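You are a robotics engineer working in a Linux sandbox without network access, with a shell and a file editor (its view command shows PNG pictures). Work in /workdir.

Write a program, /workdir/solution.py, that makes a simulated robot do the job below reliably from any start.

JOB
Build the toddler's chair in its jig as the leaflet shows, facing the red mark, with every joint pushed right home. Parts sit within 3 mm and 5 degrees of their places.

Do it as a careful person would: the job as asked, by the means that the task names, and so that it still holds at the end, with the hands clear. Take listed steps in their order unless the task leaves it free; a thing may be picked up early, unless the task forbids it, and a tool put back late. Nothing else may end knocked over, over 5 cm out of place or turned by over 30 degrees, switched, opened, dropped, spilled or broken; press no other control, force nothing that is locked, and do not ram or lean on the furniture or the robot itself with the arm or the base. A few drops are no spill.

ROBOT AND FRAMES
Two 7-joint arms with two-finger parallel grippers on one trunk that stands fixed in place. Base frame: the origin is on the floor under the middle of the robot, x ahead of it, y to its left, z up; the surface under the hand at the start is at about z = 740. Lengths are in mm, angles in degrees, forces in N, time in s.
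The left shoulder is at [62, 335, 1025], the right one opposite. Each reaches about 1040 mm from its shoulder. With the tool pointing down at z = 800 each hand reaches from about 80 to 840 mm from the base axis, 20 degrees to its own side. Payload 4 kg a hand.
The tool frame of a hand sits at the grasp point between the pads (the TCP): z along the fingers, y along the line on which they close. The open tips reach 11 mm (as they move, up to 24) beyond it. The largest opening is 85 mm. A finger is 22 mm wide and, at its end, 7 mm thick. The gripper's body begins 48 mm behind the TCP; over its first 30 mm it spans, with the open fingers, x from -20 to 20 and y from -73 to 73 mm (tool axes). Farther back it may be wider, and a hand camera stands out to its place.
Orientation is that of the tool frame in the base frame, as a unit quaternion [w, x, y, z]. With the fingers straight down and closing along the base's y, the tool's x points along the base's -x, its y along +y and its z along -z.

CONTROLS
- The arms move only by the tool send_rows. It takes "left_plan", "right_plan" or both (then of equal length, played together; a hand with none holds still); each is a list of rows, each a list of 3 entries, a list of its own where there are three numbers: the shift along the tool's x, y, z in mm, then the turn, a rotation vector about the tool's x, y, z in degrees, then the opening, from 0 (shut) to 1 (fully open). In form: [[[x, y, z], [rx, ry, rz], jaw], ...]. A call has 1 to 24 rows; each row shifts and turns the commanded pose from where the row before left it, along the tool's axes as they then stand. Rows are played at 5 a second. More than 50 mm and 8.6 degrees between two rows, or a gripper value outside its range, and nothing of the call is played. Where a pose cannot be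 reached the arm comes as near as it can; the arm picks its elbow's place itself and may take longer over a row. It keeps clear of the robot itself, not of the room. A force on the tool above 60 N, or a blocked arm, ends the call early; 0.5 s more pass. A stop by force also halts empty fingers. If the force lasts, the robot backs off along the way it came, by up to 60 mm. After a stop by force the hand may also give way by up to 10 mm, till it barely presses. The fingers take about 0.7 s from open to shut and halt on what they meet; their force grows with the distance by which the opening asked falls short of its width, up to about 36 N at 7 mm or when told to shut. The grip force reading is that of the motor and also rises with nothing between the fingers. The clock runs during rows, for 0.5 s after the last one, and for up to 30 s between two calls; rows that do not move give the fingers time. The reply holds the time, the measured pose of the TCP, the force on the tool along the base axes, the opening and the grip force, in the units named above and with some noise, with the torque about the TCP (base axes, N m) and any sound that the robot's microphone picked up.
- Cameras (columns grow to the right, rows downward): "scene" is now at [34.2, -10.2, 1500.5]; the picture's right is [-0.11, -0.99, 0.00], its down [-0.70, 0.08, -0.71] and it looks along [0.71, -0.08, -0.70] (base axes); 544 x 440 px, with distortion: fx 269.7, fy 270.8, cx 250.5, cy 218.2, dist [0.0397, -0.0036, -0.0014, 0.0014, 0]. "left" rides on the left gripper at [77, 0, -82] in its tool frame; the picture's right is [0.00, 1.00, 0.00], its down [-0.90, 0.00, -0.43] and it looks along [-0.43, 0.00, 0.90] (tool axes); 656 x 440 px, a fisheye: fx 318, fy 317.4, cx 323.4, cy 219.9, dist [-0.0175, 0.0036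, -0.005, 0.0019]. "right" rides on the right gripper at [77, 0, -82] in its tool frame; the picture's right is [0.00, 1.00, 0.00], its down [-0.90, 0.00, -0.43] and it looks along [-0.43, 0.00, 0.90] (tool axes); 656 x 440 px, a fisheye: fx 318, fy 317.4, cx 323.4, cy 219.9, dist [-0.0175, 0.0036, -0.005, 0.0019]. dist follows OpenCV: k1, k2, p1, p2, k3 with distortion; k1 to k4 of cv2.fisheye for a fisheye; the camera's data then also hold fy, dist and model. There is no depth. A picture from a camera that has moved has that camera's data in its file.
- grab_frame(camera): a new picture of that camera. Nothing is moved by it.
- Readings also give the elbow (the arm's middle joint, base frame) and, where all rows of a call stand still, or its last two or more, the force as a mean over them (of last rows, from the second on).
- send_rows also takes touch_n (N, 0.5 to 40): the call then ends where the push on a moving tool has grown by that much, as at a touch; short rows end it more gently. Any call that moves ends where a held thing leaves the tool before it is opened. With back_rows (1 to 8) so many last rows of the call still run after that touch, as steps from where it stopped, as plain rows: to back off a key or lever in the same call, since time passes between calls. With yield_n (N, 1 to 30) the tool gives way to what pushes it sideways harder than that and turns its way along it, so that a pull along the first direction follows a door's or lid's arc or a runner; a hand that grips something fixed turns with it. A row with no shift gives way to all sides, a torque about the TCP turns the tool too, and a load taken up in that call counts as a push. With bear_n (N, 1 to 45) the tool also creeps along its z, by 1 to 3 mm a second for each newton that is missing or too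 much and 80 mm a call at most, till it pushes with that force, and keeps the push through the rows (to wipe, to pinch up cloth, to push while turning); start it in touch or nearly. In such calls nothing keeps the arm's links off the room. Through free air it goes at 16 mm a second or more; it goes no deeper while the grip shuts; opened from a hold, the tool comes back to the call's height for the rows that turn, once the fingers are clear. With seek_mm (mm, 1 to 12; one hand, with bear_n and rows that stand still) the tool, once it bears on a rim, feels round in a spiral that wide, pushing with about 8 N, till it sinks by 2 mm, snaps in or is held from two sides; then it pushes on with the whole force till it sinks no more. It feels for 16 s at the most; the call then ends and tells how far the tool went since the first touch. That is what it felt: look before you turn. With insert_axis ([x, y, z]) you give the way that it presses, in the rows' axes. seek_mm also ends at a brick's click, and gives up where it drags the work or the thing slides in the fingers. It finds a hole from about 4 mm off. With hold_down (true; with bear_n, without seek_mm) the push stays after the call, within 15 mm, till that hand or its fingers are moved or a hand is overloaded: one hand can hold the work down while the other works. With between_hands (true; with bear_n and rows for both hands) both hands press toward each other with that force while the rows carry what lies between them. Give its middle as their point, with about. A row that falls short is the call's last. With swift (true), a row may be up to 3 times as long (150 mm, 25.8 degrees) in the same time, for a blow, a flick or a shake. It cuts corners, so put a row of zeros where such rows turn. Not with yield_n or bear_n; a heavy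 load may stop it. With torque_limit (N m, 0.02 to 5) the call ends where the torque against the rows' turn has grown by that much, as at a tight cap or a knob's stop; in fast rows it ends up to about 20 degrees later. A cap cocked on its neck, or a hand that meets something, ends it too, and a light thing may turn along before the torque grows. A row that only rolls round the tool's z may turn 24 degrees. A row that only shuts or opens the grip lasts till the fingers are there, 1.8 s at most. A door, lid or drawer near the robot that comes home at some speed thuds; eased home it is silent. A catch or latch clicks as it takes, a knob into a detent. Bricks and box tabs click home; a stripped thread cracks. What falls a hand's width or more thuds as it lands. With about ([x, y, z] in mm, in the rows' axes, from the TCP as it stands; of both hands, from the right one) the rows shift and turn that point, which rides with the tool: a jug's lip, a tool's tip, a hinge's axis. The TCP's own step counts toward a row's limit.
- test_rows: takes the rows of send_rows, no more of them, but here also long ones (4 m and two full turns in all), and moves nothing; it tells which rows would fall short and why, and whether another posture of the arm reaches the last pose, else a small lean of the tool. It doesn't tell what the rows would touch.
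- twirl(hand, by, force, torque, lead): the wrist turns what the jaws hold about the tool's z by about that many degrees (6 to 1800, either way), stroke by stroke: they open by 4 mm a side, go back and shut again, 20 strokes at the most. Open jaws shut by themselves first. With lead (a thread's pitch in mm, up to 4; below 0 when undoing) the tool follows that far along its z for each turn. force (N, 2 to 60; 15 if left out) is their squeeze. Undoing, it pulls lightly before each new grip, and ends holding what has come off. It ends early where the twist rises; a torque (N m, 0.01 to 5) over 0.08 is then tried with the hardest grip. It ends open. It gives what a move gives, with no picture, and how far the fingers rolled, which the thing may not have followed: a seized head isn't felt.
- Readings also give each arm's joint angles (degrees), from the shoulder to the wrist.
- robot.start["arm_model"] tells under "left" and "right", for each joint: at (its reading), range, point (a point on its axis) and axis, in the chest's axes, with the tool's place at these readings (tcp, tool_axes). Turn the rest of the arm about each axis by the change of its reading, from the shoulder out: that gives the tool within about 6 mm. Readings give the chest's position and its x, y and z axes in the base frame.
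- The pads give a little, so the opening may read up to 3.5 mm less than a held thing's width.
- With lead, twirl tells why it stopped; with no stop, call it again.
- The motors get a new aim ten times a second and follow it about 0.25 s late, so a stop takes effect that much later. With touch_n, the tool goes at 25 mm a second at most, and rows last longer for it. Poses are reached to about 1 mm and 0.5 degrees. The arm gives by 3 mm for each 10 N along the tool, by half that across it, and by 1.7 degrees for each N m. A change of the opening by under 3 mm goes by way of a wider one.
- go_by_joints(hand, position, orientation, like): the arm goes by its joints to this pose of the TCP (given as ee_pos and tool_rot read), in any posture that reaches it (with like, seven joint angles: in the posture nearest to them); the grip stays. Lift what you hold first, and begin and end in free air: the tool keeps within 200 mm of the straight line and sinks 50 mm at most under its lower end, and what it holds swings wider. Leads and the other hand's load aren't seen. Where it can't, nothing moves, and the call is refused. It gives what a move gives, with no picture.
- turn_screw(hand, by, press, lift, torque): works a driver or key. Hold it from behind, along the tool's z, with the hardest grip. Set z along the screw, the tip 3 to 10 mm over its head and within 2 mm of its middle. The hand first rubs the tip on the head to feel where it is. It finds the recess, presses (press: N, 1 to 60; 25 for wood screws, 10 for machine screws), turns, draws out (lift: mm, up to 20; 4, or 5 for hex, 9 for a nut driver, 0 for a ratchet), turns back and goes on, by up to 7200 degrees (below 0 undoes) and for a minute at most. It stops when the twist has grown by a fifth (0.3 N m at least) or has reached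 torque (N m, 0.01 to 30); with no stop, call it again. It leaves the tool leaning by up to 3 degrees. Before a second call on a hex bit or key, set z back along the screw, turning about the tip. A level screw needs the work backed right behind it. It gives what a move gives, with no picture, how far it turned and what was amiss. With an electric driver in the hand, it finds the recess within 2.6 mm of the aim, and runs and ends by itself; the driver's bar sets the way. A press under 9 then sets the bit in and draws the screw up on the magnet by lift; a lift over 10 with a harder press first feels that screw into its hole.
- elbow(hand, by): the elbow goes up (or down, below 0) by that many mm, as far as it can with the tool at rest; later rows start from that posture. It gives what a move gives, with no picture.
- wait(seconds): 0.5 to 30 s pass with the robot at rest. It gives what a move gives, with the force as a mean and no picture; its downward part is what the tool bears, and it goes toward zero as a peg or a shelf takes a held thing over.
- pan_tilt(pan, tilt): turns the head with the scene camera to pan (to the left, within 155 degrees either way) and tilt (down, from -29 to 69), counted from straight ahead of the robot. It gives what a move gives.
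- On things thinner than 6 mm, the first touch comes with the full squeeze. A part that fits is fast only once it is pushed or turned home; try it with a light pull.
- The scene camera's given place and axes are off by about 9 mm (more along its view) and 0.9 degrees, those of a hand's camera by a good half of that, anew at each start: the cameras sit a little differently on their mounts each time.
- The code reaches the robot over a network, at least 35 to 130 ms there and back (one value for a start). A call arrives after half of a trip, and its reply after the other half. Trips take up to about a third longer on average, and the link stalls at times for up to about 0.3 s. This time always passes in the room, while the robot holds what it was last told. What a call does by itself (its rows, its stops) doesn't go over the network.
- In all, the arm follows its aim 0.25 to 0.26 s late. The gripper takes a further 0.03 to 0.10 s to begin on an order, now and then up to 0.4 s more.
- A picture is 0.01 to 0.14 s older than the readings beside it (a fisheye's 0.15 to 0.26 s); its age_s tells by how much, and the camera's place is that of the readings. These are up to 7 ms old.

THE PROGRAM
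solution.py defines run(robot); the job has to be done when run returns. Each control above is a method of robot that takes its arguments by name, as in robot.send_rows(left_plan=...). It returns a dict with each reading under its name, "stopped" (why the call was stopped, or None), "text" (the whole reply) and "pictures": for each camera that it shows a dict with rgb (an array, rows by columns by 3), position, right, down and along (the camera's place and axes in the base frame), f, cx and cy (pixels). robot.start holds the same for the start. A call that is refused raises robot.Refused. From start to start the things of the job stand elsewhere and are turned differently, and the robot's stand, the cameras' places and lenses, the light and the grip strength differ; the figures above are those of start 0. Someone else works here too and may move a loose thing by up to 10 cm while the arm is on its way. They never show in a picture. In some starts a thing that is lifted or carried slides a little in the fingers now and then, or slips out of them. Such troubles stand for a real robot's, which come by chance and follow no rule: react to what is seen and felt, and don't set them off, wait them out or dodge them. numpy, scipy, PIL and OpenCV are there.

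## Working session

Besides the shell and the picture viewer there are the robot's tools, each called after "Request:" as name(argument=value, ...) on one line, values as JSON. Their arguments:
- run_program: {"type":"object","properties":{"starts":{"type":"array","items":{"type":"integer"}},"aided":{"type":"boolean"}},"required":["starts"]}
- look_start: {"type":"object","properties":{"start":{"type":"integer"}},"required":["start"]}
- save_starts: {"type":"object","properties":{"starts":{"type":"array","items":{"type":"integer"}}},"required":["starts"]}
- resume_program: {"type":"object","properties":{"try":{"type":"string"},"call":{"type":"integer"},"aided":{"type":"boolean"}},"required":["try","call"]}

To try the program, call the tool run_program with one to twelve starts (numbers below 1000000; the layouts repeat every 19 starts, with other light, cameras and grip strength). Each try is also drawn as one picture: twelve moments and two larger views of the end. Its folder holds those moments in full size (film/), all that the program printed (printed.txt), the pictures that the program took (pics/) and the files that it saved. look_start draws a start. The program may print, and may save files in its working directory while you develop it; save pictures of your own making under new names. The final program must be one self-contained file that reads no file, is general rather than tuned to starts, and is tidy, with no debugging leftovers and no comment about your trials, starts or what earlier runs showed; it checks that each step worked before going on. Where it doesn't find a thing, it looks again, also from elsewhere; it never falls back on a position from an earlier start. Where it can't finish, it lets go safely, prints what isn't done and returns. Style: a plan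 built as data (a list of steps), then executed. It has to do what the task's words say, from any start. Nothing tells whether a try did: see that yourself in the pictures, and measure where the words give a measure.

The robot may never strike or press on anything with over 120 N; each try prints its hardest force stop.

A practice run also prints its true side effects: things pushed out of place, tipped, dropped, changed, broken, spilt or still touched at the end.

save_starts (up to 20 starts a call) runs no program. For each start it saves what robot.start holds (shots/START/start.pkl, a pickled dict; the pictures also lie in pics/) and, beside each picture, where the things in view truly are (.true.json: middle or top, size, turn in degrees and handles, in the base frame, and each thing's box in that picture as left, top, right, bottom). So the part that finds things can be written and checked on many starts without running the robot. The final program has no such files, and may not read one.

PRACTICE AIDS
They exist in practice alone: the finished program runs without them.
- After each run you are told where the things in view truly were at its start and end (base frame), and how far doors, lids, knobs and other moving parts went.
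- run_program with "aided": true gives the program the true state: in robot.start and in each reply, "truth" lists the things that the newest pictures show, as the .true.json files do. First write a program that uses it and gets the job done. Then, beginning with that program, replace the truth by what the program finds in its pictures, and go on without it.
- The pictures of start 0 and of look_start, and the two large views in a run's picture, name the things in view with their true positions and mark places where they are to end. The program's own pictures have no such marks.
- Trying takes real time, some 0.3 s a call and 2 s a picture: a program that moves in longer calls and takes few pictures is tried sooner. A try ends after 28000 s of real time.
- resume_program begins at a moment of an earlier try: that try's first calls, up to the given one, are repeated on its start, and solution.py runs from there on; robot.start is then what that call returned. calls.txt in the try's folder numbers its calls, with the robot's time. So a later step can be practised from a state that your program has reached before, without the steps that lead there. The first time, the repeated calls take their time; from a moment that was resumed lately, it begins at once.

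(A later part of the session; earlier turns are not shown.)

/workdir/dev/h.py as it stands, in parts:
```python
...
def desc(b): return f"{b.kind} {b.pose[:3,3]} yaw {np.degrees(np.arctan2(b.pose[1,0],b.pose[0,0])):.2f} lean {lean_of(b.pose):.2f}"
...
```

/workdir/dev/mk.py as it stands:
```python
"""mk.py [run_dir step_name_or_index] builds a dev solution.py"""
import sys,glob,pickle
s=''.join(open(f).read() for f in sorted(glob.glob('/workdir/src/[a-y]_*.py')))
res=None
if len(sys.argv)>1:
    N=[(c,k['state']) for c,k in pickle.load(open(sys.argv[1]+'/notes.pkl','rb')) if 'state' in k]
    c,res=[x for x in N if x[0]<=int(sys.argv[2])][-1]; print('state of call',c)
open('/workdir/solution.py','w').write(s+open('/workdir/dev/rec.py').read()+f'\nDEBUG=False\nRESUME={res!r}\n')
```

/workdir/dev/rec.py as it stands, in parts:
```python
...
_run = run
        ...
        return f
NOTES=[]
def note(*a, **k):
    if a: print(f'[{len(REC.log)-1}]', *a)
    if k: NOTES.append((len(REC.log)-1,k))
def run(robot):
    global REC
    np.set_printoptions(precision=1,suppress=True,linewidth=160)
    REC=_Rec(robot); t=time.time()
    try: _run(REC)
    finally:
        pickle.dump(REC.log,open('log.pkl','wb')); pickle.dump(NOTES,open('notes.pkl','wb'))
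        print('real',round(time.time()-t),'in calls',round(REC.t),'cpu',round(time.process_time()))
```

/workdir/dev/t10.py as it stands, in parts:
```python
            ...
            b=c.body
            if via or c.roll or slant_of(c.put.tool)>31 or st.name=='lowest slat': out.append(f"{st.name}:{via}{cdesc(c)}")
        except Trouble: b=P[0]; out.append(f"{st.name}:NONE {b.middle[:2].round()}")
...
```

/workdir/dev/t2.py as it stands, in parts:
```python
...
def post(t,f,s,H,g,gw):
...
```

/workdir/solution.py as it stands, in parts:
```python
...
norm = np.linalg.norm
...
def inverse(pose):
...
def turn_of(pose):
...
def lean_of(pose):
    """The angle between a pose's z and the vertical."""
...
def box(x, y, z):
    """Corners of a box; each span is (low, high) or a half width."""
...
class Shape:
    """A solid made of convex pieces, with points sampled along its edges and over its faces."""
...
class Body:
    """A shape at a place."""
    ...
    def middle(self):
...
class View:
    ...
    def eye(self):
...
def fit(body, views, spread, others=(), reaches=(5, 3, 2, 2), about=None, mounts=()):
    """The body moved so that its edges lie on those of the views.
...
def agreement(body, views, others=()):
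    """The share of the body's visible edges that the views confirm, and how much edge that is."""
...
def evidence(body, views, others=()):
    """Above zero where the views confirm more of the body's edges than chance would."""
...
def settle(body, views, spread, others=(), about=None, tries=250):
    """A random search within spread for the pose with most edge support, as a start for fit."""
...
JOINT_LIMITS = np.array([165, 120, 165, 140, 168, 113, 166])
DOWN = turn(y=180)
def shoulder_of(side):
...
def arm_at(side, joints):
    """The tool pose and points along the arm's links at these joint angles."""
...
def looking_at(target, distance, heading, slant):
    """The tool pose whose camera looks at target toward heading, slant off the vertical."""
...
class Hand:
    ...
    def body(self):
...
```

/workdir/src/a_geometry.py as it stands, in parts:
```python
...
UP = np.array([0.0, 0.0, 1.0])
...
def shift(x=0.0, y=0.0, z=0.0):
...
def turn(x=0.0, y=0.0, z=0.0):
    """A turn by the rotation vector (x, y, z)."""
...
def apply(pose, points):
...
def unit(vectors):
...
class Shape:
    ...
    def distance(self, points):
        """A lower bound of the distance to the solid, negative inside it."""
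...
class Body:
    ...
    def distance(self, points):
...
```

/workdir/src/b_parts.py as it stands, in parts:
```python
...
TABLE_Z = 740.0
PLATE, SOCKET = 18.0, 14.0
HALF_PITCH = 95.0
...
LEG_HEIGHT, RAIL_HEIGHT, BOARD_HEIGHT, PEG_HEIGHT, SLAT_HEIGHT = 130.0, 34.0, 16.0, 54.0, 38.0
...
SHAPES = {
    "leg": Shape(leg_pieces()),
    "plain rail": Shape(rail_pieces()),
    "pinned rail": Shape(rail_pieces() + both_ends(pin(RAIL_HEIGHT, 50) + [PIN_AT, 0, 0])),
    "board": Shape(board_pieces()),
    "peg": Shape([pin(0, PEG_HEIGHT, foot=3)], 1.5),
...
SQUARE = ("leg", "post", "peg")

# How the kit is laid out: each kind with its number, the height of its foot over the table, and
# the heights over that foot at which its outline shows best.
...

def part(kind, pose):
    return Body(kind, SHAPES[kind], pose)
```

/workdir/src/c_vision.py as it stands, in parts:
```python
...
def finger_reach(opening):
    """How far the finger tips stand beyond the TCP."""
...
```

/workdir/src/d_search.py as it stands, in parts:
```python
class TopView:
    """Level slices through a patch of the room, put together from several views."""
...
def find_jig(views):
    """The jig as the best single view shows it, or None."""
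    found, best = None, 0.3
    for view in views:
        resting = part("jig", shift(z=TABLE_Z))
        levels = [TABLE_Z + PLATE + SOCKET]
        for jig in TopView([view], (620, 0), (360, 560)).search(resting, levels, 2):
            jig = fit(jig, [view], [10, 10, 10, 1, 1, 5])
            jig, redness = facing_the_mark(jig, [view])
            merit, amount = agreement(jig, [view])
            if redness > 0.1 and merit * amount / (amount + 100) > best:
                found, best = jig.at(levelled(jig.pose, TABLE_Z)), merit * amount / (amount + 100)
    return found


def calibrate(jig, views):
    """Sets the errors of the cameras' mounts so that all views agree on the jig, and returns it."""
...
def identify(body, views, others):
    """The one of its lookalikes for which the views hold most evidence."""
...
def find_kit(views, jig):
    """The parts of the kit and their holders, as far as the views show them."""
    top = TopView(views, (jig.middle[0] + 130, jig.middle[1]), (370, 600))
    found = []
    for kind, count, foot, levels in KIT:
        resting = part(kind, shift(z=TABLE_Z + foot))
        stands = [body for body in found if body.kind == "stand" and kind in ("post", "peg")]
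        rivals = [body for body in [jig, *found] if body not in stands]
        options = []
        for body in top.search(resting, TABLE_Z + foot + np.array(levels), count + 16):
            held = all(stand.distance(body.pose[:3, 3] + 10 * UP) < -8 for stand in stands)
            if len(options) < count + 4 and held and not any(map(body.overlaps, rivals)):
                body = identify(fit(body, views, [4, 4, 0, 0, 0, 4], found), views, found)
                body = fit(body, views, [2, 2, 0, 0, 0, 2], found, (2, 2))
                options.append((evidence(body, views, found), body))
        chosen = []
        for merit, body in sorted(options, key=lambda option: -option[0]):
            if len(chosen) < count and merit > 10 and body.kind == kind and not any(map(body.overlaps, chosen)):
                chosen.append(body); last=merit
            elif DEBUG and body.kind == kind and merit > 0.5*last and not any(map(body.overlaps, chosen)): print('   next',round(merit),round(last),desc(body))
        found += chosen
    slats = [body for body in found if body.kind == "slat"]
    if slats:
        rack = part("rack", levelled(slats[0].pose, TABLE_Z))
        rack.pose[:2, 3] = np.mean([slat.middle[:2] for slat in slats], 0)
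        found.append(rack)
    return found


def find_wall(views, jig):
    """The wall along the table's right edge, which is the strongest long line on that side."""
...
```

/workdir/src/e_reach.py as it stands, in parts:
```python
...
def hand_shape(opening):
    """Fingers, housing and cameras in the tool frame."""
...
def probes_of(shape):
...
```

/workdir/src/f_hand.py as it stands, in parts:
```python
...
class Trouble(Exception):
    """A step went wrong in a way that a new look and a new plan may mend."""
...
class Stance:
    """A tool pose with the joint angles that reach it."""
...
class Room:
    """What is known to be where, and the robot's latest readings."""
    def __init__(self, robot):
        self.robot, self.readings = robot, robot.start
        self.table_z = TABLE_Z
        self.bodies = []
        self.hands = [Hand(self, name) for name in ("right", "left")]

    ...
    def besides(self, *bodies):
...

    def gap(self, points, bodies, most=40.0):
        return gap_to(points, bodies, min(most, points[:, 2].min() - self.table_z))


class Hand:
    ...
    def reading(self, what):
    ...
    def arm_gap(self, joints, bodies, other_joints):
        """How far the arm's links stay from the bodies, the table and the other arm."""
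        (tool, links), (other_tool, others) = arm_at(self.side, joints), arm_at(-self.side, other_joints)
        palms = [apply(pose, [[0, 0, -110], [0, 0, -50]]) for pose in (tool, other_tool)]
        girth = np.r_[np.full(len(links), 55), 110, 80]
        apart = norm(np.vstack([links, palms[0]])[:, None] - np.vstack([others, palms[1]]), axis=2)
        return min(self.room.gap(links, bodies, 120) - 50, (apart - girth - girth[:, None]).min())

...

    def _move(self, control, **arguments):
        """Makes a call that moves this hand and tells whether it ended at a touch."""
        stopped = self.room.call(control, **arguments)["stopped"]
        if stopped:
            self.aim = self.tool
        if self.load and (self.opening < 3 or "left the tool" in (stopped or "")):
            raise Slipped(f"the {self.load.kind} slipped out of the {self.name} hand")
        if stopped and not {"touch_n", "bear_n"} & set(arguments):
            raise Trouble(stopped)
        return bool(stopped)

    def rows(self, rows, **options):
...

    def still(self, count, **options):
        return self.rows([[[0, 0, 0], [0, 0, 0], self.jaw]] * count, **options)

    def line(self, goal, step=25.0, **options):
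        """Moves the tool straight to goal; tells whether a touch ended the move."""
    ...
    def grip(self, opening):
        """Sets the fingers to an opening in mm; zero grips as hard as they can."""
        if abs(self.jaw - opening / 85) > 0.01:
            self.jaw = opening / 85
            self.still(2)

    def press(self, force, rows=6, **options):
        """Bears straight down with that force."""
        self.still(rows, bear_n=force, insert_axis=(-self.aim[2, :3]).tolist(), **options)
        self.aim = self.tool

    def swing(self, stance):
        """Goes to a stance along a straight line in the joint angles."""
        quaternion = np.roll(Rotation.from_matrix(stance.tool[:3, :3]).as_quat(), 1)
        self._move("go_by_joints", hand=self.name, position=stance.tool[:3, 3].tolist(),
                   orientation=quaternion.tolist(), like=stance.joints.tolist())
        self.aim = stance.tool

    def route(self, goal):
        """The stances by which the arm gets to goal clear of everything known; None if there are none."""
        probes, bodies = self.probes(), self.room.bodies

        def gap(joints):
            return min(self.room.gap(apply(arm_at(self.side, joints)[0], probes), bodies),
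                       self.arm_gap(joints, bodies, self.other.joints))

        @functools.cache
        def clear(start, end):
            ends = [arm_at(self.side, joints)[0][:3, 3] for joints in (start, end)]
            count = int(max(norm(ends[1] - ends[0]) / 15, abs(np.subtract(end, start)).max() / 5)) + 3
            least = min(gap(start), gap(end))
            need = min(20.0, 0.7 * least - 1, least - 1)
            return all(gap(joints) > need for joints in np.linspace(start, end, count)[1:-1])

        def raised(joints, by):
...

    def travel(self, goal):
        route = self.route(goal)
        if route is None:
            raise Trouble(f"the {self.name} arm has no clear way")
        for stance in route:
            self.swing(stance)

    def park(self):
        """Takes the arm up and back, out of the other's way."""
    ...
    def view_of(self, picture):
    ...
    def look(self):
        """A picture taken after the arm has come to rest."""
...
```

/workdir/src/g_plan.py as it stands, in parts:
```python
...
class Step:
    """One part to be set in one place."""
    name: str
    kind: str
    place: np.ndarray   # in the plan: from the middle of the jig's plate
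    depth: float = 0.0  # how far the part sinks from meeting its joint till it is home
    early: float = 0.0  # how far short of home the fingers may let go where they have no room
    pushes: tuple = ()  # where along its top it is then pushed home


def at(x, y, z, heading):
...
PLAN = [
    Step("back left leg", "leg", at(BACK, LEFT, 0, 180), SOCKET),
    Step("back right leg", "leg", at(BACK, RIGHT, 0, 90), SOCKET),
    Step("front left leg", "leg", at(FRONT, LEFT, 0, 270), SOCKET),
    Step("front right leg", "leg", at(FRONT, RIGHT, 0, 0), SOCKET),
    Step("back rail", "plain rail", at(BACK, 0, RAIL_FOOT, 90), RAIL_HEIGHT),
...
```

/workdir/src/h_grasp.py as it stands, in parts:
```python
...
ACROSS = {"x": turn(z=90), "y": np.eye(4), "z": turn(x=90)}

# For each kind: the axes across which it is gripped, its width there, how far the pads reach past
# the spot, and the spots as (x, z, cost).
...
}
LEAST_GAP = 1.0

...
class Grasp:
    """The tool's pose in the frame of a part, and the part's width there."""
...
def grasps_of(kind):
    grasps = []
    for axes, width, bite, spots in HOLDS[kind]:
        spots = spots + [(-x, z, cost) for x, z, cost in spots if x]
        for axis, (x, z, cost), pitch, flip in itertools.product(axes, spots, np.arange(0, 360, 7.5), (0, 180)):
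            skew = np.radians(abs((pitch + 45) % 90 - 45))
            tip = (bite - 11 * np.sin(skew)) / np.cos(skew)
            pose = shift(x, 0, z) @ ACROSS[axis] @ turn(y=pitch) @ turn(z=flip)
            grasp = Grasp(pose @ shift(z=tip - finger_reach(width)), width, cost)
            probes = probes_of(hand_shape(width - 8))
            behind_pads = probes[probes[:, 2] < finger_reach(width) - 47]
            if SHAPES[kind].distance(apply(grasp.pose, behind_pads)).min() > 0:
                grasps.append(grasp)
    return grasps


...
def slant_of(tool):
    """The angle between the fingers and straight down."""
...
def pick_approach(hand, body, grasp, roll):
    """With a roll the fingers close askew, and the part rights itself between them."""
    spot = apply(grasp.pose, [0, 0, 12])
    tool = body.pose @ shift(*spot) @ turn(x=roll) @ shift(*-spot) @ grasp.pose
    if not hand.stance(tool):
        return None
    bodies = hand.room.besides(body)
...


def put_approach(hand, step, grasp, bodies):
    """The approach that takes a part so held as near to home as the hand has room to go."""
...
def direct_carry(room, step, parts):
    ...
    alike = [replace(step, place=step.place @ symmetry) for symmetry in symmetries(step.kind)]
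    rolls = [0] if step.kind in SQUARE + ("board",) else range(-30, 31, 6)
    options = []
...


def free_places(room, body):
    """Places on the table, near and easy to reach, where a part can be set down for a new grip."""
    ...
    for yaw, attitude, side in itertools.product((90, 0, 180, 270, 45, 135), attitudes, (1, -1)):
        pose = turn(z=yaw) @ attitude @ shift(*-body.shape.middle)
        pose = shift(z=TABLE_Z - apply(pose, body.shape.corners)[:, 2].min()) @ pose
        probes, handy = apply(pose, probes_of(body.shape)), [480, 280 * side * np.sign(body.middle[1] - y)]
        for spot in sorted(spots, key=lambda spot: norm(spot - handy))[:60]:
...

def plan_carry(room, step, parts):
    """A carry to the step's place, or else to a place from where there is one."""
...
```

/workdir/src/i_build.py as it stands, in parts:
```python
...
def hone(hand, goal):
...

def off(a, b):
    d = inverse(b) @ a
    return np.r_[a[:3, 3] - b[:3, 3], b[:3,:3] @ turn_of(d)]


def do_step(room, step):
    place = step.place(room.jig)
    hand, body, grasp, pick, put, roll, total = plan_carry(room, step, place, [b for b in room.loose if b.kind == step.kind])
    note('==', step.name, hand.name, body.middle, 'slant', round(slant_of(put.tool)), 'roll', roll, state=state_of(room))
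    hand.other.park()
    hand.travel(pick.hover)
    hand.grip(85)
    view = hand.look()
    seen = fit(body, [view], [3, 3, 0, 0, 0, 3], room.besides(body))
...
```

View /workdir/tmp/a.png

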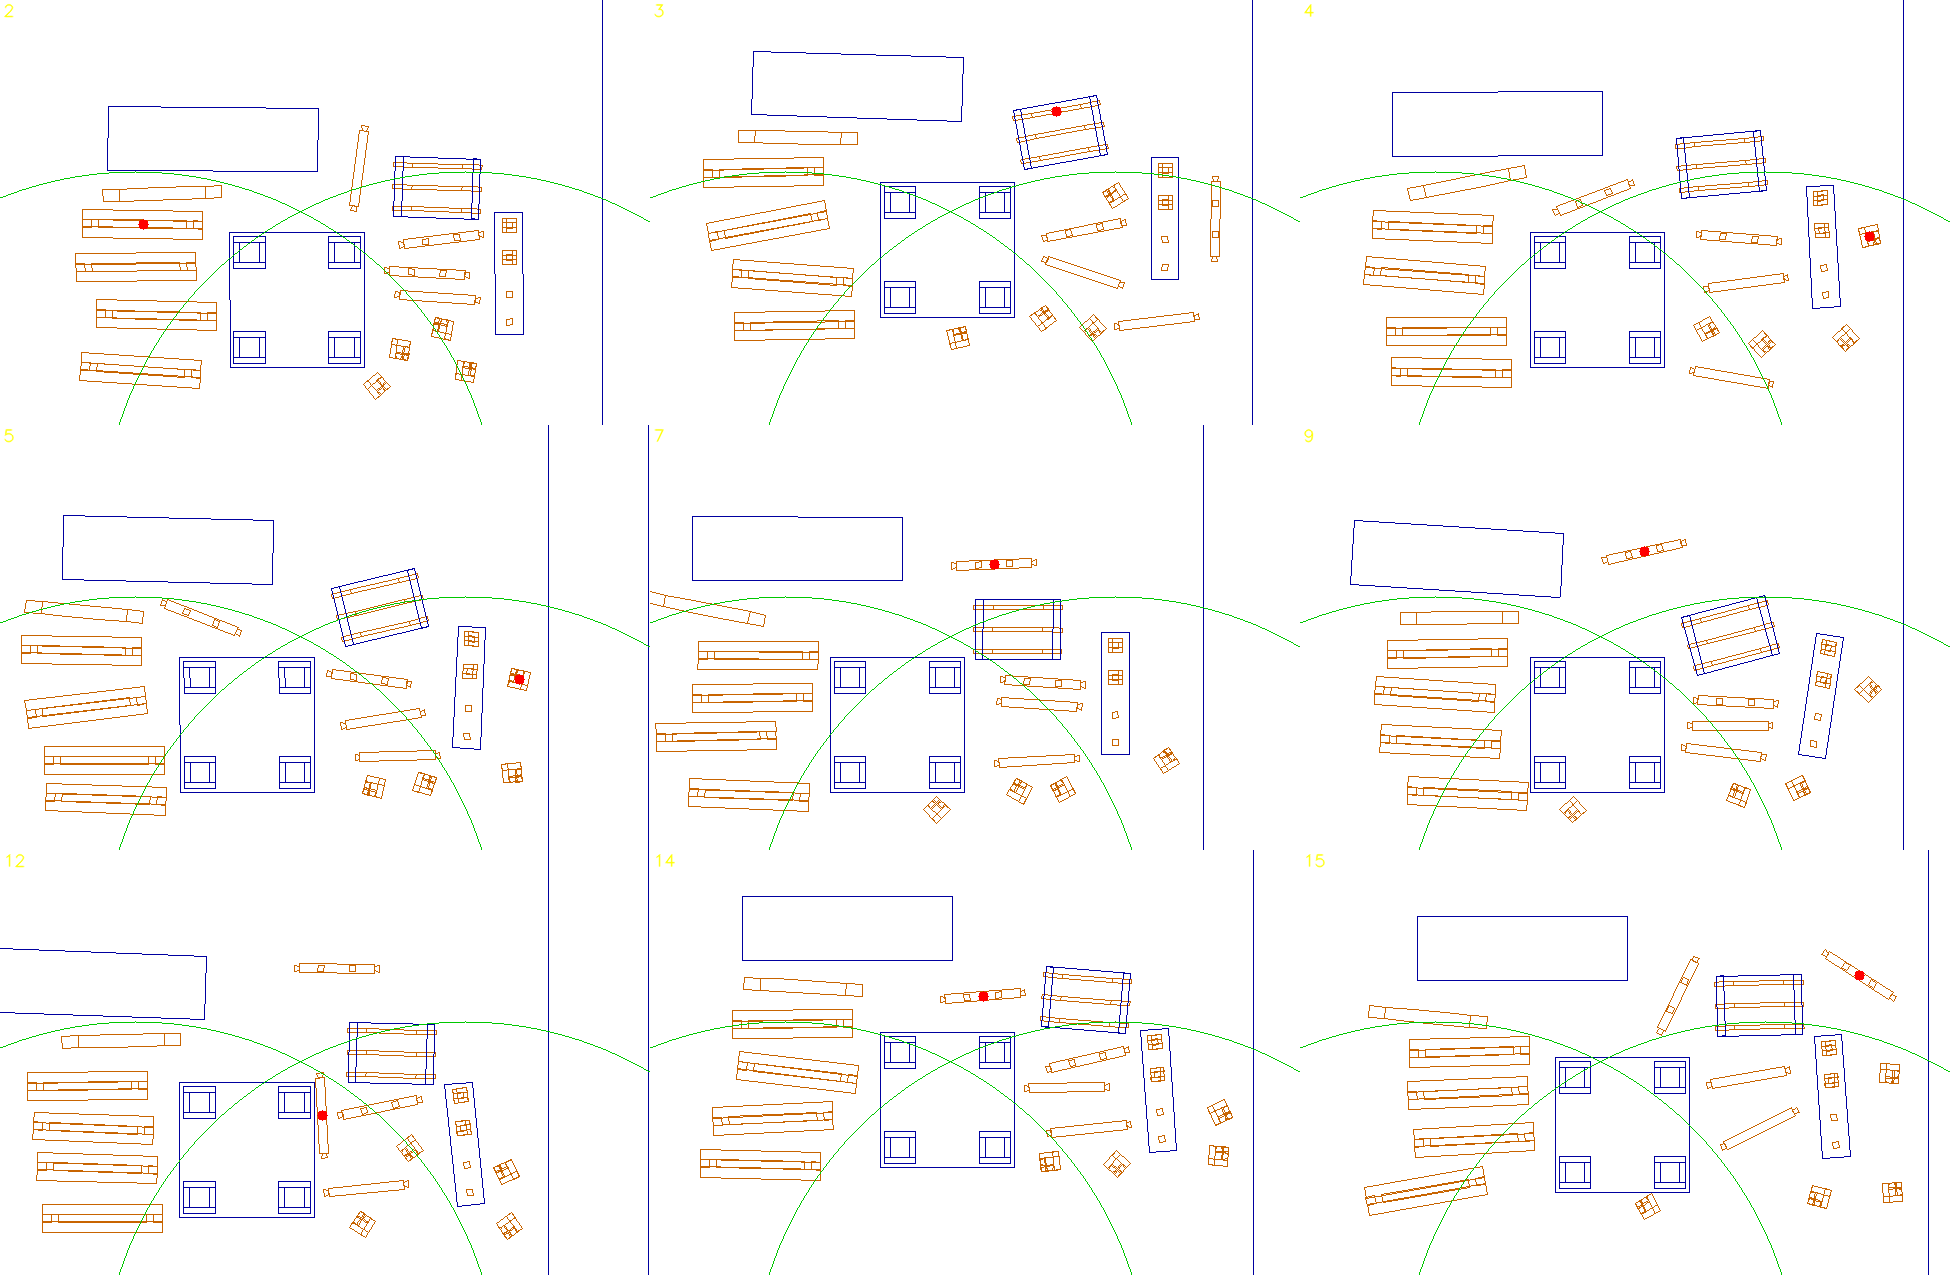

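```bash
cd /workdir; python - <<'E'
s=open('/workdir/src/h_grasp.py').read()
a=s.index('# For each kind'); b=s.index('LEAST_GAP =')
s=s[:a]+'''# For each kind: the axes across which it is gripped and its width there; then, each with its cost,
# the spots along its x, those along its z, and how far the pads reach past the spot.
RAIL_HOLDS = [("y", 18, {0: 0, 25: 2, 50: 6}, {17: 0}, {12: 0, 4: 2, -4: 4}),
              ("z", 34, {0: 0}, {17: 0}, {5: 0})]
HOLDS = {
    "leg": [("xy", 38, {0: 0}, {102: 0, 120: 2, 65: 3, 28: 3}, {14: 0})],
    "plain rail": RAIL_HOLDS,
    "pinned rail": RAIL_HOLDS,
    "board": [("y", 56, {0: 0, 15: 3, 35: 8}, {8: 0}, {5: 0, 1: 1.5})],
    "peg": [("xy", 12, {0: 0}, {39: 0, 15: 0, 47: 2, 7: 2}, {8: 0, 3: 1})],
    "post": [("xy", 28, {0: 0}, {152: 0, 110: 3}, {10: 0})],
    "slat": [("y", 8, {0: 0, 12: 1, 24: 2, 36: 4}, {19: 0}, {12: 0, 2: 2}),
             ("z", 24, {0: 0, 25: 2}, {19: 0}, {1.5: 0})],
    "top rail": [("y", 24, {0: 0, 20: 1, 40: 4}, {26: 0}, {16: 0, 2: 2}),
                 ("z", 52, {0: 0}, {26: 0}, {8: 0})],
}
'''+s[b:]
a=s.index('    for axes, width, bite, spots'); b=s.index('    return grasps')
s=s[:a]+'''    for axes, width, along_x, along_z, bites in HOLDS[kind]:
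        probes = probes_of(hand_shape(width - 8))
        behind_pads = probes[probes[:, 2] < finger_reach(width) - 47]
        along_x = {sign * x: cost for x, cost in along_x.items() for sign in (1, -1)}
        pitches = np.arange(0, 360, 7.5)
        for axis, x, z, bite, pitch, flip in itertools.product(axes, along_x, along_z, bites, pitches, (0, 180)):
            skew = np.radians(abs((pitch + 45) % 90 - 45))
            tip = (bite - 11 * np.sin(skew)) / np.cos(skew)
            pose = shift(x, 0, z) @ ACROSS[axis] @ turn(y=pitch) @ turn(z=flip) @ shift(z=tip - finger_reach(width))
            if SHAPES[kind].distance(apply(pose, behind_pads)).min() > 0:
                grasps.append(Grasp(pose, width, along_x[x] + along_z[z] + bites[bite]))
'''+s[b:]
s=s.replace("spot = apply(grasp.pose, [0, 0, 12])\n    tool = body.pose @ shift(*spot) @ turn(x=roll) @ shift(*-spot) @ grasp.pose","square = body.pose @ grasp.pose\n    spot, axis = apply(square, [0, 0, 15]), unit(np.cross(square[:3, 1], UP))\n    tool = shift(*spot) @ turn(*roll * axis) @ shift(*-spot) @ square")
s=s.replace('''rolls = [0] if step.kind in SQUARE + ("board",) else range(-30, 31, 6)''','''most = {"post": 0, "peg": 0, "leg": 10, "board": 15}.get(step.kind, 35)
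    rolls = range(-most, most + 1, 5)''')
open('/workdir/src/h_grasp.py','w').write(s)
s=open('/workdir/src/f_hand.py').read()
s=s.replace("self.room.gap(links, bodies, 120) - 50","self.room.gap(links, bodies, 120) - 60")
open('/workdir/src/f_hand.py','w').write(s)
E
sed -i "s/if via or c.roll or slant_of(c.put.tool)>31 or st.name=='lowest slat'/if via or c.roll and st.kind not in ('slat','top rail')/" dev/t10.py
export OMP_NUM_THREADS=1; timeout 550 python dev/t10.py 0 1 2 3 4 5 6 7 8 > tmp/o1 2>&1 & timeout 550 python dev/t10.py 9 10 11 12 13 14 15 16 17 18 > tmp/o2 2>&1; wait; cat tmp/o1 tmp/o2
```

```text
0 [580. -45.] 31 
1 [579.   5.] 37 right rail:r s16/15 r5 g4 e0
2 [530.   5.] 18 front board:l s10/0 r10 g4.5 e9
3 [630.   5.] 42 right rail:r s9/7 r5 g4 e0 | front board:l s5/0 r5 g1.5 e9 | middle slat:r s20/0 r20 g2 e0 VIA r s45/45 r0 g1 e32 | highest slat:r s25/0 r25 g2 e0 VIA r s45/45 r0 g1 e0 | top rail:l s15/0 r15 g0 e0 VIA l s52/53 r0 g3 e0
4 [530.   5.] 15 
5 [530. 105.] 33 front right leg:r s9/8 r5 g2 e0 | back board:l s5/0 r-5 g1.5 e9
6 [580. -45.] 40 left rail:r s16/15 r5 g4 e0 | right rail:r s40/37 r15 g2 e0
7 [530. 105.] 29 right rail:r s20/0 r20 g2 e0 | back board:l s5/0 r-5 g1.5 e9
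8 [531.   5.] 21 front right leg:r s5/0 r5 g0 e0 | right rail:r s23/22 r5 g0 e0
9 [530.   5.] 20 front right leg:r s5/0 r5 g0 e0 | right rail:r s25/0 r25 g2 e0
10 [580.   5.] 28 
11 [579.   5.] 33 
12 [530. 105.] 28 right rail:r s30/0 r30 g4 e0
13 [580. 105.] 26 
14 [630.   5.] 28 front rail:r s5/0 r5 g0 e0 | right rail:r s21/15 r15 g6 e0 | front board:l s5/0 r5 g1.5 e9 | top rail:l s15/0 r-15 g0 e0 VIA l s52/53 r0 g3 e0
15 [580. -45.] 36 left rail:r s16/15 r-5 g2 e0 | right rail:r s25/15 r-20 g4 e0
16 [530.   5.] 19 right rail:r s10/0 r-10 g0 e0
17 [530.   5.] 17 
18 [530.   5.] 18 
```

```bash
cd /workdir; python - <<'E'
s=open('/workdir/src/f_hand.py').read()
a=s.index('    def route'); b=s.index('    def travel')
s=s[:a]+'''    def raised(self, joints, height):
        """The joint angles with the tool that much higher: straight up if it can, else from the shoulder."""
        stance = self.stance(shift(z=height) @ arm_at(self.side, joints)[0])
        if stance and abs(stance.joints - joints).max() < 60:
            return stance.joints
        return np.clip(joints + height / 10 * np.array([0, -1, 0, 0.5, 0, 0.5, 0]), -JOINT_LIMITS, JOINT_LIMITS)

    def route(self, goal):
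        """The stances by which the arm gets to goal clear of everything known; None if there are none."""
        probes, bodies = self.probes(), self.room.bodies

        @functools.cache
        def gap(joints):
            return min(self.room.gap(apply(arm_at(self.side, joints)[0], probes), bodies),
                       self.arm_gap(joints, bodies, self.other.joints))

        @functools.cache
        def clear(start, end, slope):
            """Whether the gap grows by slope per mm of way from both ends, till it is ample."""
            ends = [apply(arm_at(self.side, joints)[0], probes) for joints in (start, end)]
            length = max(norm(ends[1] - ends[0], axis=1).max(), 2 * abs(np.subtract(end, start)).max())
            shares = np.linspace(0, 1, int(length / 12) + 3)[1:-1]
            first, last = (min(0.7 * gap(joints), gap(joints)) - 1 for joints in (start, end))
            needs = np.minimum(first + slope * length * shares, last + slope * length * (1 - shares))
            return all(gap(tuple(start + share * np.subtract(end, start))) > min(need, 25)
                       for share, need in zip(shares, needs))

        first, last = self.joints, goal.joints
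        floors = [arm_at(self.side, joints)[0][2, 3] for joints in (first, (first + last) / 2, last)]
        options = [[]] + [[self.raised(joints, by)] for by in (40, 90) for joints in (first, last)]
        for level in max(floors[::2]) + np.array([5, 50, 110, 180, 260]):
            a, b, c = (self.raised(joints, max(0, level - floor))
                       for joints, floor in zip((first, (first + last) / 2, last), floors))
            options += [[a], [c], [b], [a, c], [a, b, c]]
        for slope, stops in itertools.product((0.15, 0.03), options):
            path = [tuple(joints) for joints in (first, *stops, last)]
            if all(gap(joints) > 8 for joints in path[1:-1]) and all(clear(*leg, slope) for leg in zip(path, path[1:])):
                return [Stance(arm_at(self.side, joints)[0], joints) for joints in stops] + [goal]
        return None

'''+s[b:]
a=s.index('    def press'); b=s.index('    def swing')
s=s[:a]+'''    def hone(self, goal, tolerance):
        """Corrects what the last move fell short of goal."""
        for _ in range(2):
            error = goal[:3, 3] - self.tool[:3, 3]
            if norm(error) > tolerance:
                self.line(shift(*error) @ self.aim @ turn(*turn_of(inverse(self.tool) @ goal)))

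'''+s[b:]
s=s.replace('''    def still(self, count, **options):
        return self.rows([[[0, 0, 0], [0, 0, 0], self.jaw]] * count, **options)

''','').replace("            self.still(2)","            self.rows([[[0, 0, 0], [0, 0, 0], self.jaw]] * 2)")
s=s.replace('''if stopped and not {"touch_n", "bear_n"} & set(arguments):''','''if stopped and "touch_n" not in arguments:''')
s=s.replace('''        self.table_z = TABLE_Z
        self.bodies = []
''','''        self.jig, self.views = None, []
        self.bodies, self.loose, self.lost = [], [], []
''').replace("self.table_z","TABLE_Z")
s=s.replace('''    def gap(self, points''','''    def remove(self, body):
        self.bodies, self.loose = self.besides(body), [other for other in self.loose if other is not body]

    def lay(self, body):
        self.bodies.append(body)
        self.loose.append(body)

    def lose(self, body):
        self.remove(body)
        self.lost.append(body)

    def gap(self, points''')
open('/workdir/src/f_hand.py','w').write(s)

s=open('/workdir/src/d_search.py').read()
s=s.replace("chosen.append(body); last=merit\n            elif DEBUG and body.kind == kind and merit > 0.5*last and not any(map(body.overlaps, chosen)): print('   next',round(merit),round(last),desc(body))","chosen.append(body)")
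s+='''def resting(kind, attitude, z):
    """A part in that attitude on a surface at height z, with its middle over x = y = 0."""
    pose = attitude @ shift(*-SHAPES[kind].middle)
    return part(kind, shift(z=z - apply(pose, SHAPES[kind].corners)[:, 2].min()) @ pose)


def find_stray(kind, views, centre, half_size, known):
    """A part that may lie or lean anywhere in a patch of the room; None if the views do not show it."""
    top = TopView(views, centre, half_size)
    found, best = None, 25.0
    for attitude, floor in itertools.product((np.eye(4), turn(x=90)), (0, 18, 40)):
        sought = resting(kind, attitude, TABLE_Z + floor)
        height = apply(sought.pose, sought.shape.corners)[:, 2].max()
        levels = [height] if attitude[2, 2] < 0.5 else TABLE_Z + floor + np.array(OUTLINE_LEVELS[kind])
        options = [body for body in top.search(sought, levels, 20) if not any(map(body.overlaps, known))]
        for body in options[:3]:
            body = fit(settle(body, views, [5, 5, 9, 6, 6, 4], known), views, [4] * 6, known)
            body = fit(identify(body, views, known), views, [2] * 6, known, (2, 2))
            merit = evidence(body, views, known)
            if merit > best and body.kind == kind and not any(map(body.overlaps, known)):
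                found, best = body, merit
    return found


'''
s=s.replace("for kind, count, foot, levels in KIT:\n        resting = part(kind, shift(z=TABLE_Z + foot))","for kind, count, foot in KIT:\n        sought, levels = part(kind, shift(z=TABLE_Z + foot)), OUTLINE_LEVELS[kind]").replace("top.search(resting, TABLE_Z","top.search(sought, TABLE_Z")
s=s.replace('resting = part("jig"','sought = part("jig"').replace(".search(resting, levels, 2)",".search(sought, levels, 2)")
open('/workdir/src/d_search.py','w').write(s)
s=open('/workdir/src/b_parts.py').read()
a=s.index('# How the kit is laid out'); b=s.index('def part(')
s=s[:a]+'''# The kit as it is laid out: each kind, its number, and the height of its foot over the table.
KIT = [("stand", 1, 0), ("post", 2, 6), ("leg", 4, 0), ("slat", 3, 8), ("pinned rail", 2, 0),
       ("plain rail", 2, 0), ("top rail", 1, 0), ("board", 4, 0), ("peg", 2, 26), ("leaflet", 1, 0)]

# The heights over its foot at which an upright thing's outline shows best from above.
OUTLINE_LEVELS = {"stand": [52], "post": [181, 140], "leg": [130], "slat": [30], "pinned rail": [34],
                  "plain rail": [34], "top rail": [32], "board": [16], "peg": [52], "leaflet": [4]}


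'''+s[b:]
open('/workdir/src/b_parts.py','w').write(s)
s=open('/workdir/src/g_plan.py').read()
s=s.replace(", (0,))",")").replace("    pushes: tuple = ()  # where along its top it is then pushed home\n","")
open('/workdir/src/g_plan.py','w').write(s)
s=open('/workdir/src/h_grasp.py').read()
s=s.replace('''        pose = turn(z=yaw) @ attitude @ shift(*-body.shape.middle)
        pose = shift(z=TABLE_Z - apply(pose, body.shape.corners)[:, 2].min()) @ pose
''','''        pose = resting(body.kind, turn(z=yaw) @ attitude, TABLE_Z).pose
''')
open('/workdir/src/h_grasp.py','w').write(s)
E
cat > src/i_look.py <<'E'
# ---------------------------------------------------------------------------- looking round

# Views over the table: how far beyond the jig, how far to the hand's side of it, and the slant.
SURVEY = {"left": [(-90, 330, 0), (210, 330, -10), (290, 100, -20)],
          "right": [(-140, 0, 5), (-130, 330, 0), (100, 460, 0), (290, 380, -15), (290, 100, -15), (0, 170, 0)]}
# Close views of the jig: how far before its middle, distance, heading and slant.
CLOSE_VIEWS = [(40, 250, 270, 35), (0, 260, 180, 0), (40, 230, 90, 25)]


def look_from(hand, tools):
    """A list with the view from the first of these tool poses that the hand can safely get to."""
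    hand.other.park()
    for stance in filter(None, map(hand.stance, tools)):
        if hand.gap_at(stance.joints) > 15 and hand.route(stance):
            hand.travel(stance)
            return [hand.look()]
    return []


def look_down(hand, x, y, slant=0.0, z=TABLE_Z + 20):
    """A list with a view of a spot from above, as near to that slant as reach and room allow."""
    tries = itertools.product((0, 50, 100), (380, 450, 320, 520), (0, -15, -30))
    return look_from(hand, (looking_at([x, y - np.sign(y) * inward, z], distance, 180, slant + more)
                            for inward, distance, more in tries))


def look_over_table(room, centre):
    return [view for hand in room.hands[::-1] for beyond, aside, slant in SURVEY[hand.name]
            for view in look_down(hand, centre[0] + beyond, centre[1] + hand.side * aside, slant)]


def survey(room):
    """Finds the jig, calibrates the hand cameras on it, and finds the kit."""
    unseen = Shape([box((300, 1200), 800, (TABLE_Z, TABLE_Z + 220))], 500)
    room.bodies = [Body("unseen", unseen, np.eye(4))]
    views = [hand.view_of(room.robot.start["pictures"][hand.name]) for hand in room.hands]
    jig = find_jig(views) or find_jig(look_over_table(room, (550, 0)))
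    if jig is None:
        raise Trouble("the jig is nowhere to be seen")
    for offset in ((0, 0), (60, 50)):
        views += look_over_table(room, jig.middle[:2] + offset)
        jig = calibrate(jig, views)
        kit = find_kit(views, jig)
        if len(kit) > sum(count for _, count, _ in KIT):
            break
    room.bodies = [jig, find_wall(views, jig), *kit]
    for hand in room.hands:
        for before, distance, heading, slant in CLOSE_VIEWS:
            views += look_from(hand, (looking_at(jig.middle - [before, 0, 0], distance + more, hand.side * heading, slant)
                                      for more in (0, 40, 80)))
    jig.pose = calibrate(jig, views).pose
    for body in kit:
        body.pose = fit(body, views, [2, 2, 0, 0, 0, 2], room.besides(body)).pose
    room.jig, room.views = jig, views
    room.loose = [body for body in kit if body.kind in HOLDS]
    note('survey', len(views), len(kit), jig.pose[:3, 3], [h.mount.error for h in room.hands], round(agreement(jig, views)[0], 2))


def still_there(room, body, views):
    """False if the views show that a body is not at its known place."""
    share, amount = agreement(body, views, room.besides(body))
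    if share < 0.4 and amount > 60:
        share, amount = agreement(fit(body, views, [1, 1, 0, 0, 0, 1], room.besides(body), (2, 2)),
                                  views, room.besides(body))
    return share > 0.35 or amount < 60


def review(room, body, view):
    """Measures a part anew before it is gripped; False if it or a neighbour is not as it was thought."""
    others = room.besides(body)
    level = abs(body.pose[2, :3]).max() > 0.9999
    seen = fit(body, [view], [3, 3, 0, 0, 0, 3] if level else [1, 1, 0.2, 0.2, 0.2, 1], others)
    seen = identify(seen, [*room.views, view], others)
    if seen.kind == body.kind and norm(seen.middle - body.middle) < 8:
        turned, body.pose = norm(turn_of(inverse(seen.pose) @ body.pose)), seen.pose
    else:
        turned = 0.0
    note('seen', round(turned, 1), np.round(agreement(seen, [view], others), 2).tolist())
    for other in room.loose:
        if norm(other.middle - body.middle) < 230 and not still_there(room, other, [view]):
            note('NOT THERE', other.kind, other.middle, agreement(other, [view], room.besides(other)))
            room.lose(other)
    return turned < 15 and not room.lost


def search(room):
    """Looks for the lost parts round where they last were, and then over the whole table."""
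    x, y, _ = room.lost[0].middle
    hand = room.hands[int(y > room.jig.middle[1])]
    hand.grip(85)
    views = [view for beyond, aside, slant in ((-40, 0, -25), (0, 130, 0), (40, 0, 15), (0, -130, 0))
             for view in look_down(hand, x + beyond, y + aside, slant)]
    for centre, half_size in (((x, y), (300, 300)), (room.jig.middle + [130, 0, 0], (370, 620))):
        for body in room.loose:
            if not still_there(room, body, views):
                room.lose(body)
        for body in list(room.lost):
            seen = body if evidence(body, views, room.bodies) > 25 else None
            seen = seen or find_stray(body.kind, views, centre, half_size, room.bodies)
            if seen:
                note('FOUND', seen.kind, seen.middle, seen.middle - body.middle, 'lean', round(lean_of(seen.pose)), np.round(agreement(seen, views, room.bodies), 2).tolist())
                room.lost.remove(body)
                room.lay(seen)
        room.views = views
        if not room.lost:
            return
        views = views + look_over_table(room, room.jig.middle)
    missing, room.lost = room.lost, []
    raise Trouble(f"a {missing[0].kind} is nowhere to be seen")


E
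cat > src/j_build.py <<'E'
# ---------------------------------------------------------------------------- building

TOUCH_N, PUSH_N = 6.0, 9.0
SEEK = [(0, 0), (0, 0), (1.8, 0), (-1.8, 0), (0, 1.8), (0, -1.8)]


def offset_of(pose, place):
    """How far a pose is from a place, in mm and in degrees."""
    return norm(pose[:3, 3] - place[:3, 3]), norm(turn_of(inverse(place) @ pose))


def reach_for(room, step):
    """Brings a hand over a part for the step and makes sure of its place; returns the carry."""
    for _ in range(5):
        if room.lost:
            search(room)
        parts = [body for body in room.loose if body.kind == step.kind]
        if not parts:
            room.lost.append(part(step.kind, step.place))
            continue
        carry = plan_carry(room, step, parts)
        hand = carry.hand
        note('==', carry.step.name, carry.body.middle, cdesc(carry), state=state_of(room))
        hand.other.park()
        hand.travel(carry.pick.lookout)
        hand.grip(85)
        if review(room, carry.body, hand.look()):
            carry.pick = pick_approach(hand, carry.body, carry.grasp, carry.roll)
            if carry.pick:
                return carry
    raise Trouble(f"no {step.kind} is within reach")


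def pick_up(carry):
    hand, body, way = carry.hand, carry.body, carry.pick
    hand.grip(way.opening)
    hand.travel(way.entry)
    blocked = hand.line(way.tool, 5, touch_n=TOUCH_N) and offset_of(hand.tool, way.tool)[0] > 3
    if not blocked:
        hand.hone(way.tool, 1.2)
        hand.grip(0)
    if blocked or not -4 < hand.opening - carry.grasp.width < 4 + abs(carry.roll) / 2:
        note('BAD GRIP', blocked, hand.opening, off(hand.tool, way.tool))
        hand.grip(way.opening)
        hand.line(way.entry.tool, 10)
        hand.travel(way.lookout)
        hand.room.lose(body)
        raise Trouble(f"the fingers did not close on the {body.kind}")
    hand.load = body.at(inverse(carry.grasp.pose))
    if not carry.roll:
        hand.load.pose[[0, 2], 3] = (inverse(hand.tool) @ body.pose)[[0, 2], 3]
    hand.room.remove(body)
    gripped = hand.opening
    if hand.line(shift(z=way.exit[2, 3] - way.tool[2, 3]) @ hand.aim, 5, touch_n=25):
        raise Trouble(f"the {body.kind} does not come free")
    if carry.roll: note('rolled', gripped, hand.opening)


def measure_load(hand, view):
    """Fits the held part to a view; it may have slid or swung about the line on which the fingers close."""
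    tool, bodies = hand.tool, hand.room.bodies
    thought = hand.load.at(tool @ hand.load.pose)
    pads = tool @ shift(z=12) @ turn(y=np.degrees(np.arctan2(tool[2, 0], tool[2, 2])))
    options = [fit(thought, [view], [0.15, 0.3, 3, 0.3, 1, 0.3], bodies, about=pads)]
    for spread in ([2, 0, 24, 0, 2, 0], [10, 0, 12, 0, 20, 0]):
        slid = settle(thought, [view], spread, bodies, pads, 1200)
        options.append(fit(slid, [view], [3, 0.3, 3, 0.3, 3, 0.3], bodies, about=pads))
    shares = [agreement(option, [view], bodies)[0] for option in options]
    best = int(np.argmax(shares + np.array([0.08, 0.0, 0.0])))
    note('held', hand.opening, off(options[best].pose, thought.pose), np.round(shares, 2).tolist())
    hand.load = options[best].at(inverse(tool) @ options[best].pose)


def board_offset(room, step, view):
    """How far the hole in the board lies off the mortise under it, for a peg or a post."""
    boards = [body for body in room.besides(*room.loose) if body.kind == "board"]
    if step.kind not in ("peg", "post") or step.name == "table" or not boards:
        return np.zeros(3)
    mortise = step.place[:3, 3]
    board = min(boards, key=lambda body: norm(body.middle - mortise))
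    board.pose = fit(board, [view], [2, 2, 0, 0, 0, 1], room.besides(board)).pose
    holes = apply(board.pose, [[-HALF_PITCH, 0, 0], [HALF_PITCH, 0, 0]])
    return min((holes - mortise) * [1, 1, 0], key=norm)


def set_in(hand, step, way):
    """Lowers the held part into its place; returns the approach and how far from home it still is."""
    room = hand.room
    early = way.tool[2, 3] - way.entry.tool[2, 3] + step.depth + 6
    for seek in SEEK:
        hand.travel(way.lookout)
        view = hand.look()
        measure_load(hand, view)
        home = shift(*seek) @ step.place @ inverse(hand.load.pose)
        if max(offset_of(shift(z=early) @ home, way.tool)) > 4:
            way = put_approach(hand, step, Grasp(inverse(hand.load.pose), hand.opening), room.bodies)
            if way is None:
                raise Trouble(f"the {step.kind} has slid too far in the fingers")
            early = way.tool[2, 3] - home[2, 3]
        view.blockers.append(hand.load.at(hand.tool @ hand.load.pose))
        aside = board_offset(room, step, view)
        entry = shift(*aside + (step.depth + 6) * UP) @ home
        hand.travel(hand.stance(entry) or way.entry)
        hand.hone(entry, 0.7)
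        touched = False
        if norm(aside) > 0:
            note('aside', aside)
            touched = hand.line(shift(z=-BOARD_HEIGHT) @ hand.aim, 4, touch_n=TOUCH_N)
            touched = touched or hand.line(shift(*-aside) @ hand.aim, 2, touch_n=TOUCH_N)
        sink = hand.tool[2, 3] - home[2, 3] - (early if early > 1 else -14)
        touched = touched or hand.line(shift(z=-sink) @ hand.aim, 4, touch_n=PUSH_N)
        short = hand.tool[2, 3] - home[2, 3]
        note('in', touched, off(hand.tool, home), round(early, 1), hand.reading('ft_force'))
        if short < early + 4:
            return way, short
        hand.line(entry, 5)
    raise Trouble(f"the {step.kind} does not go into its place")


def let_go(hand, step, way):
    """Opens the fingers and draws them off the part, which is returned as lying at the step's place."""
    hand.load = None
    hand.grip(way.opening)
    if hand.room.readings.get('heard'): note('HEARD', hand.room.readings['heard'])
    hand.line(shift(*way.exit[:3, 3] - way.tool[:3, 3]) @ hand.aim, 10)
    return part(step.kind, step.place)


def push_home(hand, body, short):
    """Presses on the middle of a part's top with the shut fingers."""
    room = hand.room
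    column = body.middle + np.outer(np.arange(0, 120, 0.25), UP)
    top = column[body.distance(column) < 0][-1]
    inward = unit((shoulder_of(hand.side) - top) * [1, 1, 0])
    probes, options = probes_of(hand_shape(0)), []
    for slant, heading, yaw in itertools.product(range(0, 60, 10), (0, -25, 25), range(0, 360, 30)):
        tool = turn(*slant * apply(turn(z=heading), np.cross(UP, inward))) @ turn(z=yaw) @ DOWN
        tips = apply(tool, box(11, 7, (finger_reach(0),) * 2))
        tool = shift(*top - [*tips.mean(0)[:2], tips[:, 2].min()]) @ tool
        stance = hand.stance(shift(z=short + 12) @ tool)
        gaps = (room.gap(apply(tool, probes) + z * UP, room.bodies, 8) for z in np.arange(6, short + 18, 12))
        if stance and hand.stance(shift(z=-14) @ tool) and all(gap > 4 for gap in gaps):
            options.append((slant + abs(stance.joints - hand.joints).max() / 4, stance, tool))
    if not options:
        raise Trouble(f"the {hand.name} hand cannot press on the {body.kind}")
    _, stance, tool = min(options, key=lambda option: option[0])
    hand.grip(0)
    hand.travel(stance)
    touched = hand.line(shift(z=-14) @ tool, 4, touch_n=PUSH_N)
    note('pushed', touched, round(slant_of(tool)), off(hand.tool, tool)[:3])
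    hand.line(stance.tool, 10)


def inspect(hand, body, lookout, rise):
    """Where a part that was set in really is, or None; it may stand up to rise short of home."""
    others = hand.room.besides(body)
    hand.travel(lookout)
    hand.grip(85)
    views = [hand.look()]
    for slant in (-30, 10, None):
        raised = settle(body.at(shift(z=rise / 2) @ body.pose), views, [4, 4, 4 + rise / 2, 2, 2, 2], others)
        options = [fit(start, views, [2, 2, 2, 0.5, 0.5, 1], others) for start in (body, raised)]
        shares = [agreement(option, views, others)[0] for option in options]
        seen = options[int(shares[1] > shares[0] + 0.05)]
        note('placed', off(seen.pose, body.pose), np.round(shares, 2).tolist())
        if slant is None or max(shares) > 0.4 and sits_at(seen, body):
            return seen if max(shares) > 0.35 else None
        views += look_down(hand, *body.middle[:2], slant, body.middle[2] - 100)


def sits_at(seen, body):
    return norm(seen.middle - body.middle) < 2.8 and offset_of(seen.pose, body.pose)[1] < 4


def carry_out(room, step):
    """Fetches a part for the step, sets it in, pushes it home and checks it."""
    for _ in range(3):
        carry = reach_for(room, step)
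        hand = carry.hand
        pick_up(carry)
        way, short = set_in(hand, carry.step, carry.put)
        body = let_go(hand, carry.step, way)
        room.lay(body)
        seen = inspect(hand, body, way.lookout, max(short, 0.0))
        if seen and short > 2 and carry.step.name == step.name:
            push_home(hand, body, max(seen.middle[2] - body.middle[2], 0.0))
            if not sits_at(seen, body):
                seen = inspect(hand, body, way.lookout, short)
        if seen is None:
            room.lose(body)
            raise Trouble(f"the {step.kind} is not where it was put")
        if carry.step.name == step.name and sits_at(seen, body):
            room.loose.remove(body)
            return
        if not sits_at(seen, body):
            body.pose = seen.pose
    raise Trouble(f"the {step.kind} does not sit right")


def empty_hands(room):
    """Sets down on the table whatever a hand still holds."""
    for hand in room.hands:
        if hand.load and hand.opening > 3:
            grasp = Grasp(inverse(hand.load.pose), hand.opening)
            for stop in free_places(room, hand.load.at(hand.tool @ hand.load.pose)):
                way = put_approach(hand, stop, grasp, room.bodies)
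                if way:
                    room.lay(let_go(hand, stop, set_in(hand, stop, way)[0]))
                    break
        elif hand.load:
            room.lose(hand.load.at(hand.tool @ hand.load.pose))
            hand.load = None


def attempt(room, step):
    """Tries a step till it is done or has failed too often; tells which."""
    for _ in range(5):
        try:
            empty_hands(room)
            carry_out(room, step)
            return True
        except Trouble as trouble:
            note(f"TROUBLE {step.name}: {trouble}", room.readings.get('heard'))
    return False


def run(robot):
    room = Room(robot)
    start(room)
    steps = [replace(step, place=room.jig.pose @ shift(z=PLATE) @ step.place) for step in PLAN]
    for step in steps[sum(b.kind in HOLDS for b in room.besides(*room.loose)):]:
        if not attempt(room, step):
            print('NOT DONE from', step.name)
            break
    for hand in room.hands:
        hand.park()
E
rm src/i_build.py
python - <<'E'
s=open('/workdir/src/f_hand.py').read()
s=s.replace('''        probes, bodies = self.probes(), self.room.bodies

        @functools.cache
        def gap(joints):
            return min(self.room.gap(apply(arm_at(self.side, joints)[0], probes), bodies),
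                       self.arm_gap(joints, bodies, self.other.joints))
''','''        probes, gap = self.probes(), functools.cache(self.gap_at)
''')
s=s.replace('''    def _move(''','''    def gap_at(self, joints):
        """How far the arm, the hand and its load stay from everything else at these joint angles."""
        return min(self.room.gap(apply(arm_at(self.side, joints)[0], self.probes()), self.room.bodies),
                   self.arm_gap(joints, self.room.bodies, self.other.joints))

    def _move(''')
open('/workdir/src/f_hand.py','w').write(s)
s=open('/workdir/dev/rec.py').read()
s=s.replace("    if a: print(f'[{len(REC.log)-1}]', *a)\n","""    if a:
        print(f'[{len(REC.log)-1}]', *a, file=LOG, flush=True)
        if a[0][:3].isupper(): print(f'[{len(REC.log)-1}]', *a)
""").replace("NOTES=[]","NOTES=[]; LOG=open('notes.txt','w')")
s=s.replace("    try: _run(REC)\n","    try: _run(REC)\n    except Exception: print(traceback.format_exc(limit=-3)); print(traceback.format_exc(),file=LOG,flush=True)\n")
s+='''
def off(a, b):
    return np.r_[a[:3, 3] - b[:3, 3], b[:3,:3] @ turn_of(inverse(b) @ a)]
def cdesc(c): return f"{c.hand.name[0]} s{slant_of(c.pick.tool):.0f}/{slant_of(c.put.tool):.0f} r{c.roll} g{c.grasp.cost} e{c.put.tool[2,3]-(c.step.place@c.grasp.pose)[2,3]:.0f}"
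def state_of(room):
    return dict(bodies=[(b.kind, b.pose.tolist(), b in room.loose) for b in room.bodies], mounts=[h.mount.error.tolist() for h in room.hands])
def start(room):
    if not RESUME: return survey(room)
    room.bodies = [part(k, np.array(p)) for k, p, l in RESUME['bodies']]
    room.loose = [b for b, x in zip(room.bodies, RESUME['bodies']) if x[2]]
    room.jig = room.bodies[0]
    for h, m in zip(room.hands, RESUME['mounts']): h.mount.error = np.array(m)
'''
open('/workdir/dev/rec.py','w').write(s)
E
python dev/mk.py; python -m pyflakes solution.py 2>&1 | head; python -c "import ast;ast.parse(open('/workdir/solution.py').read())"
```

```text
python3.13: No module named pyflakes
```

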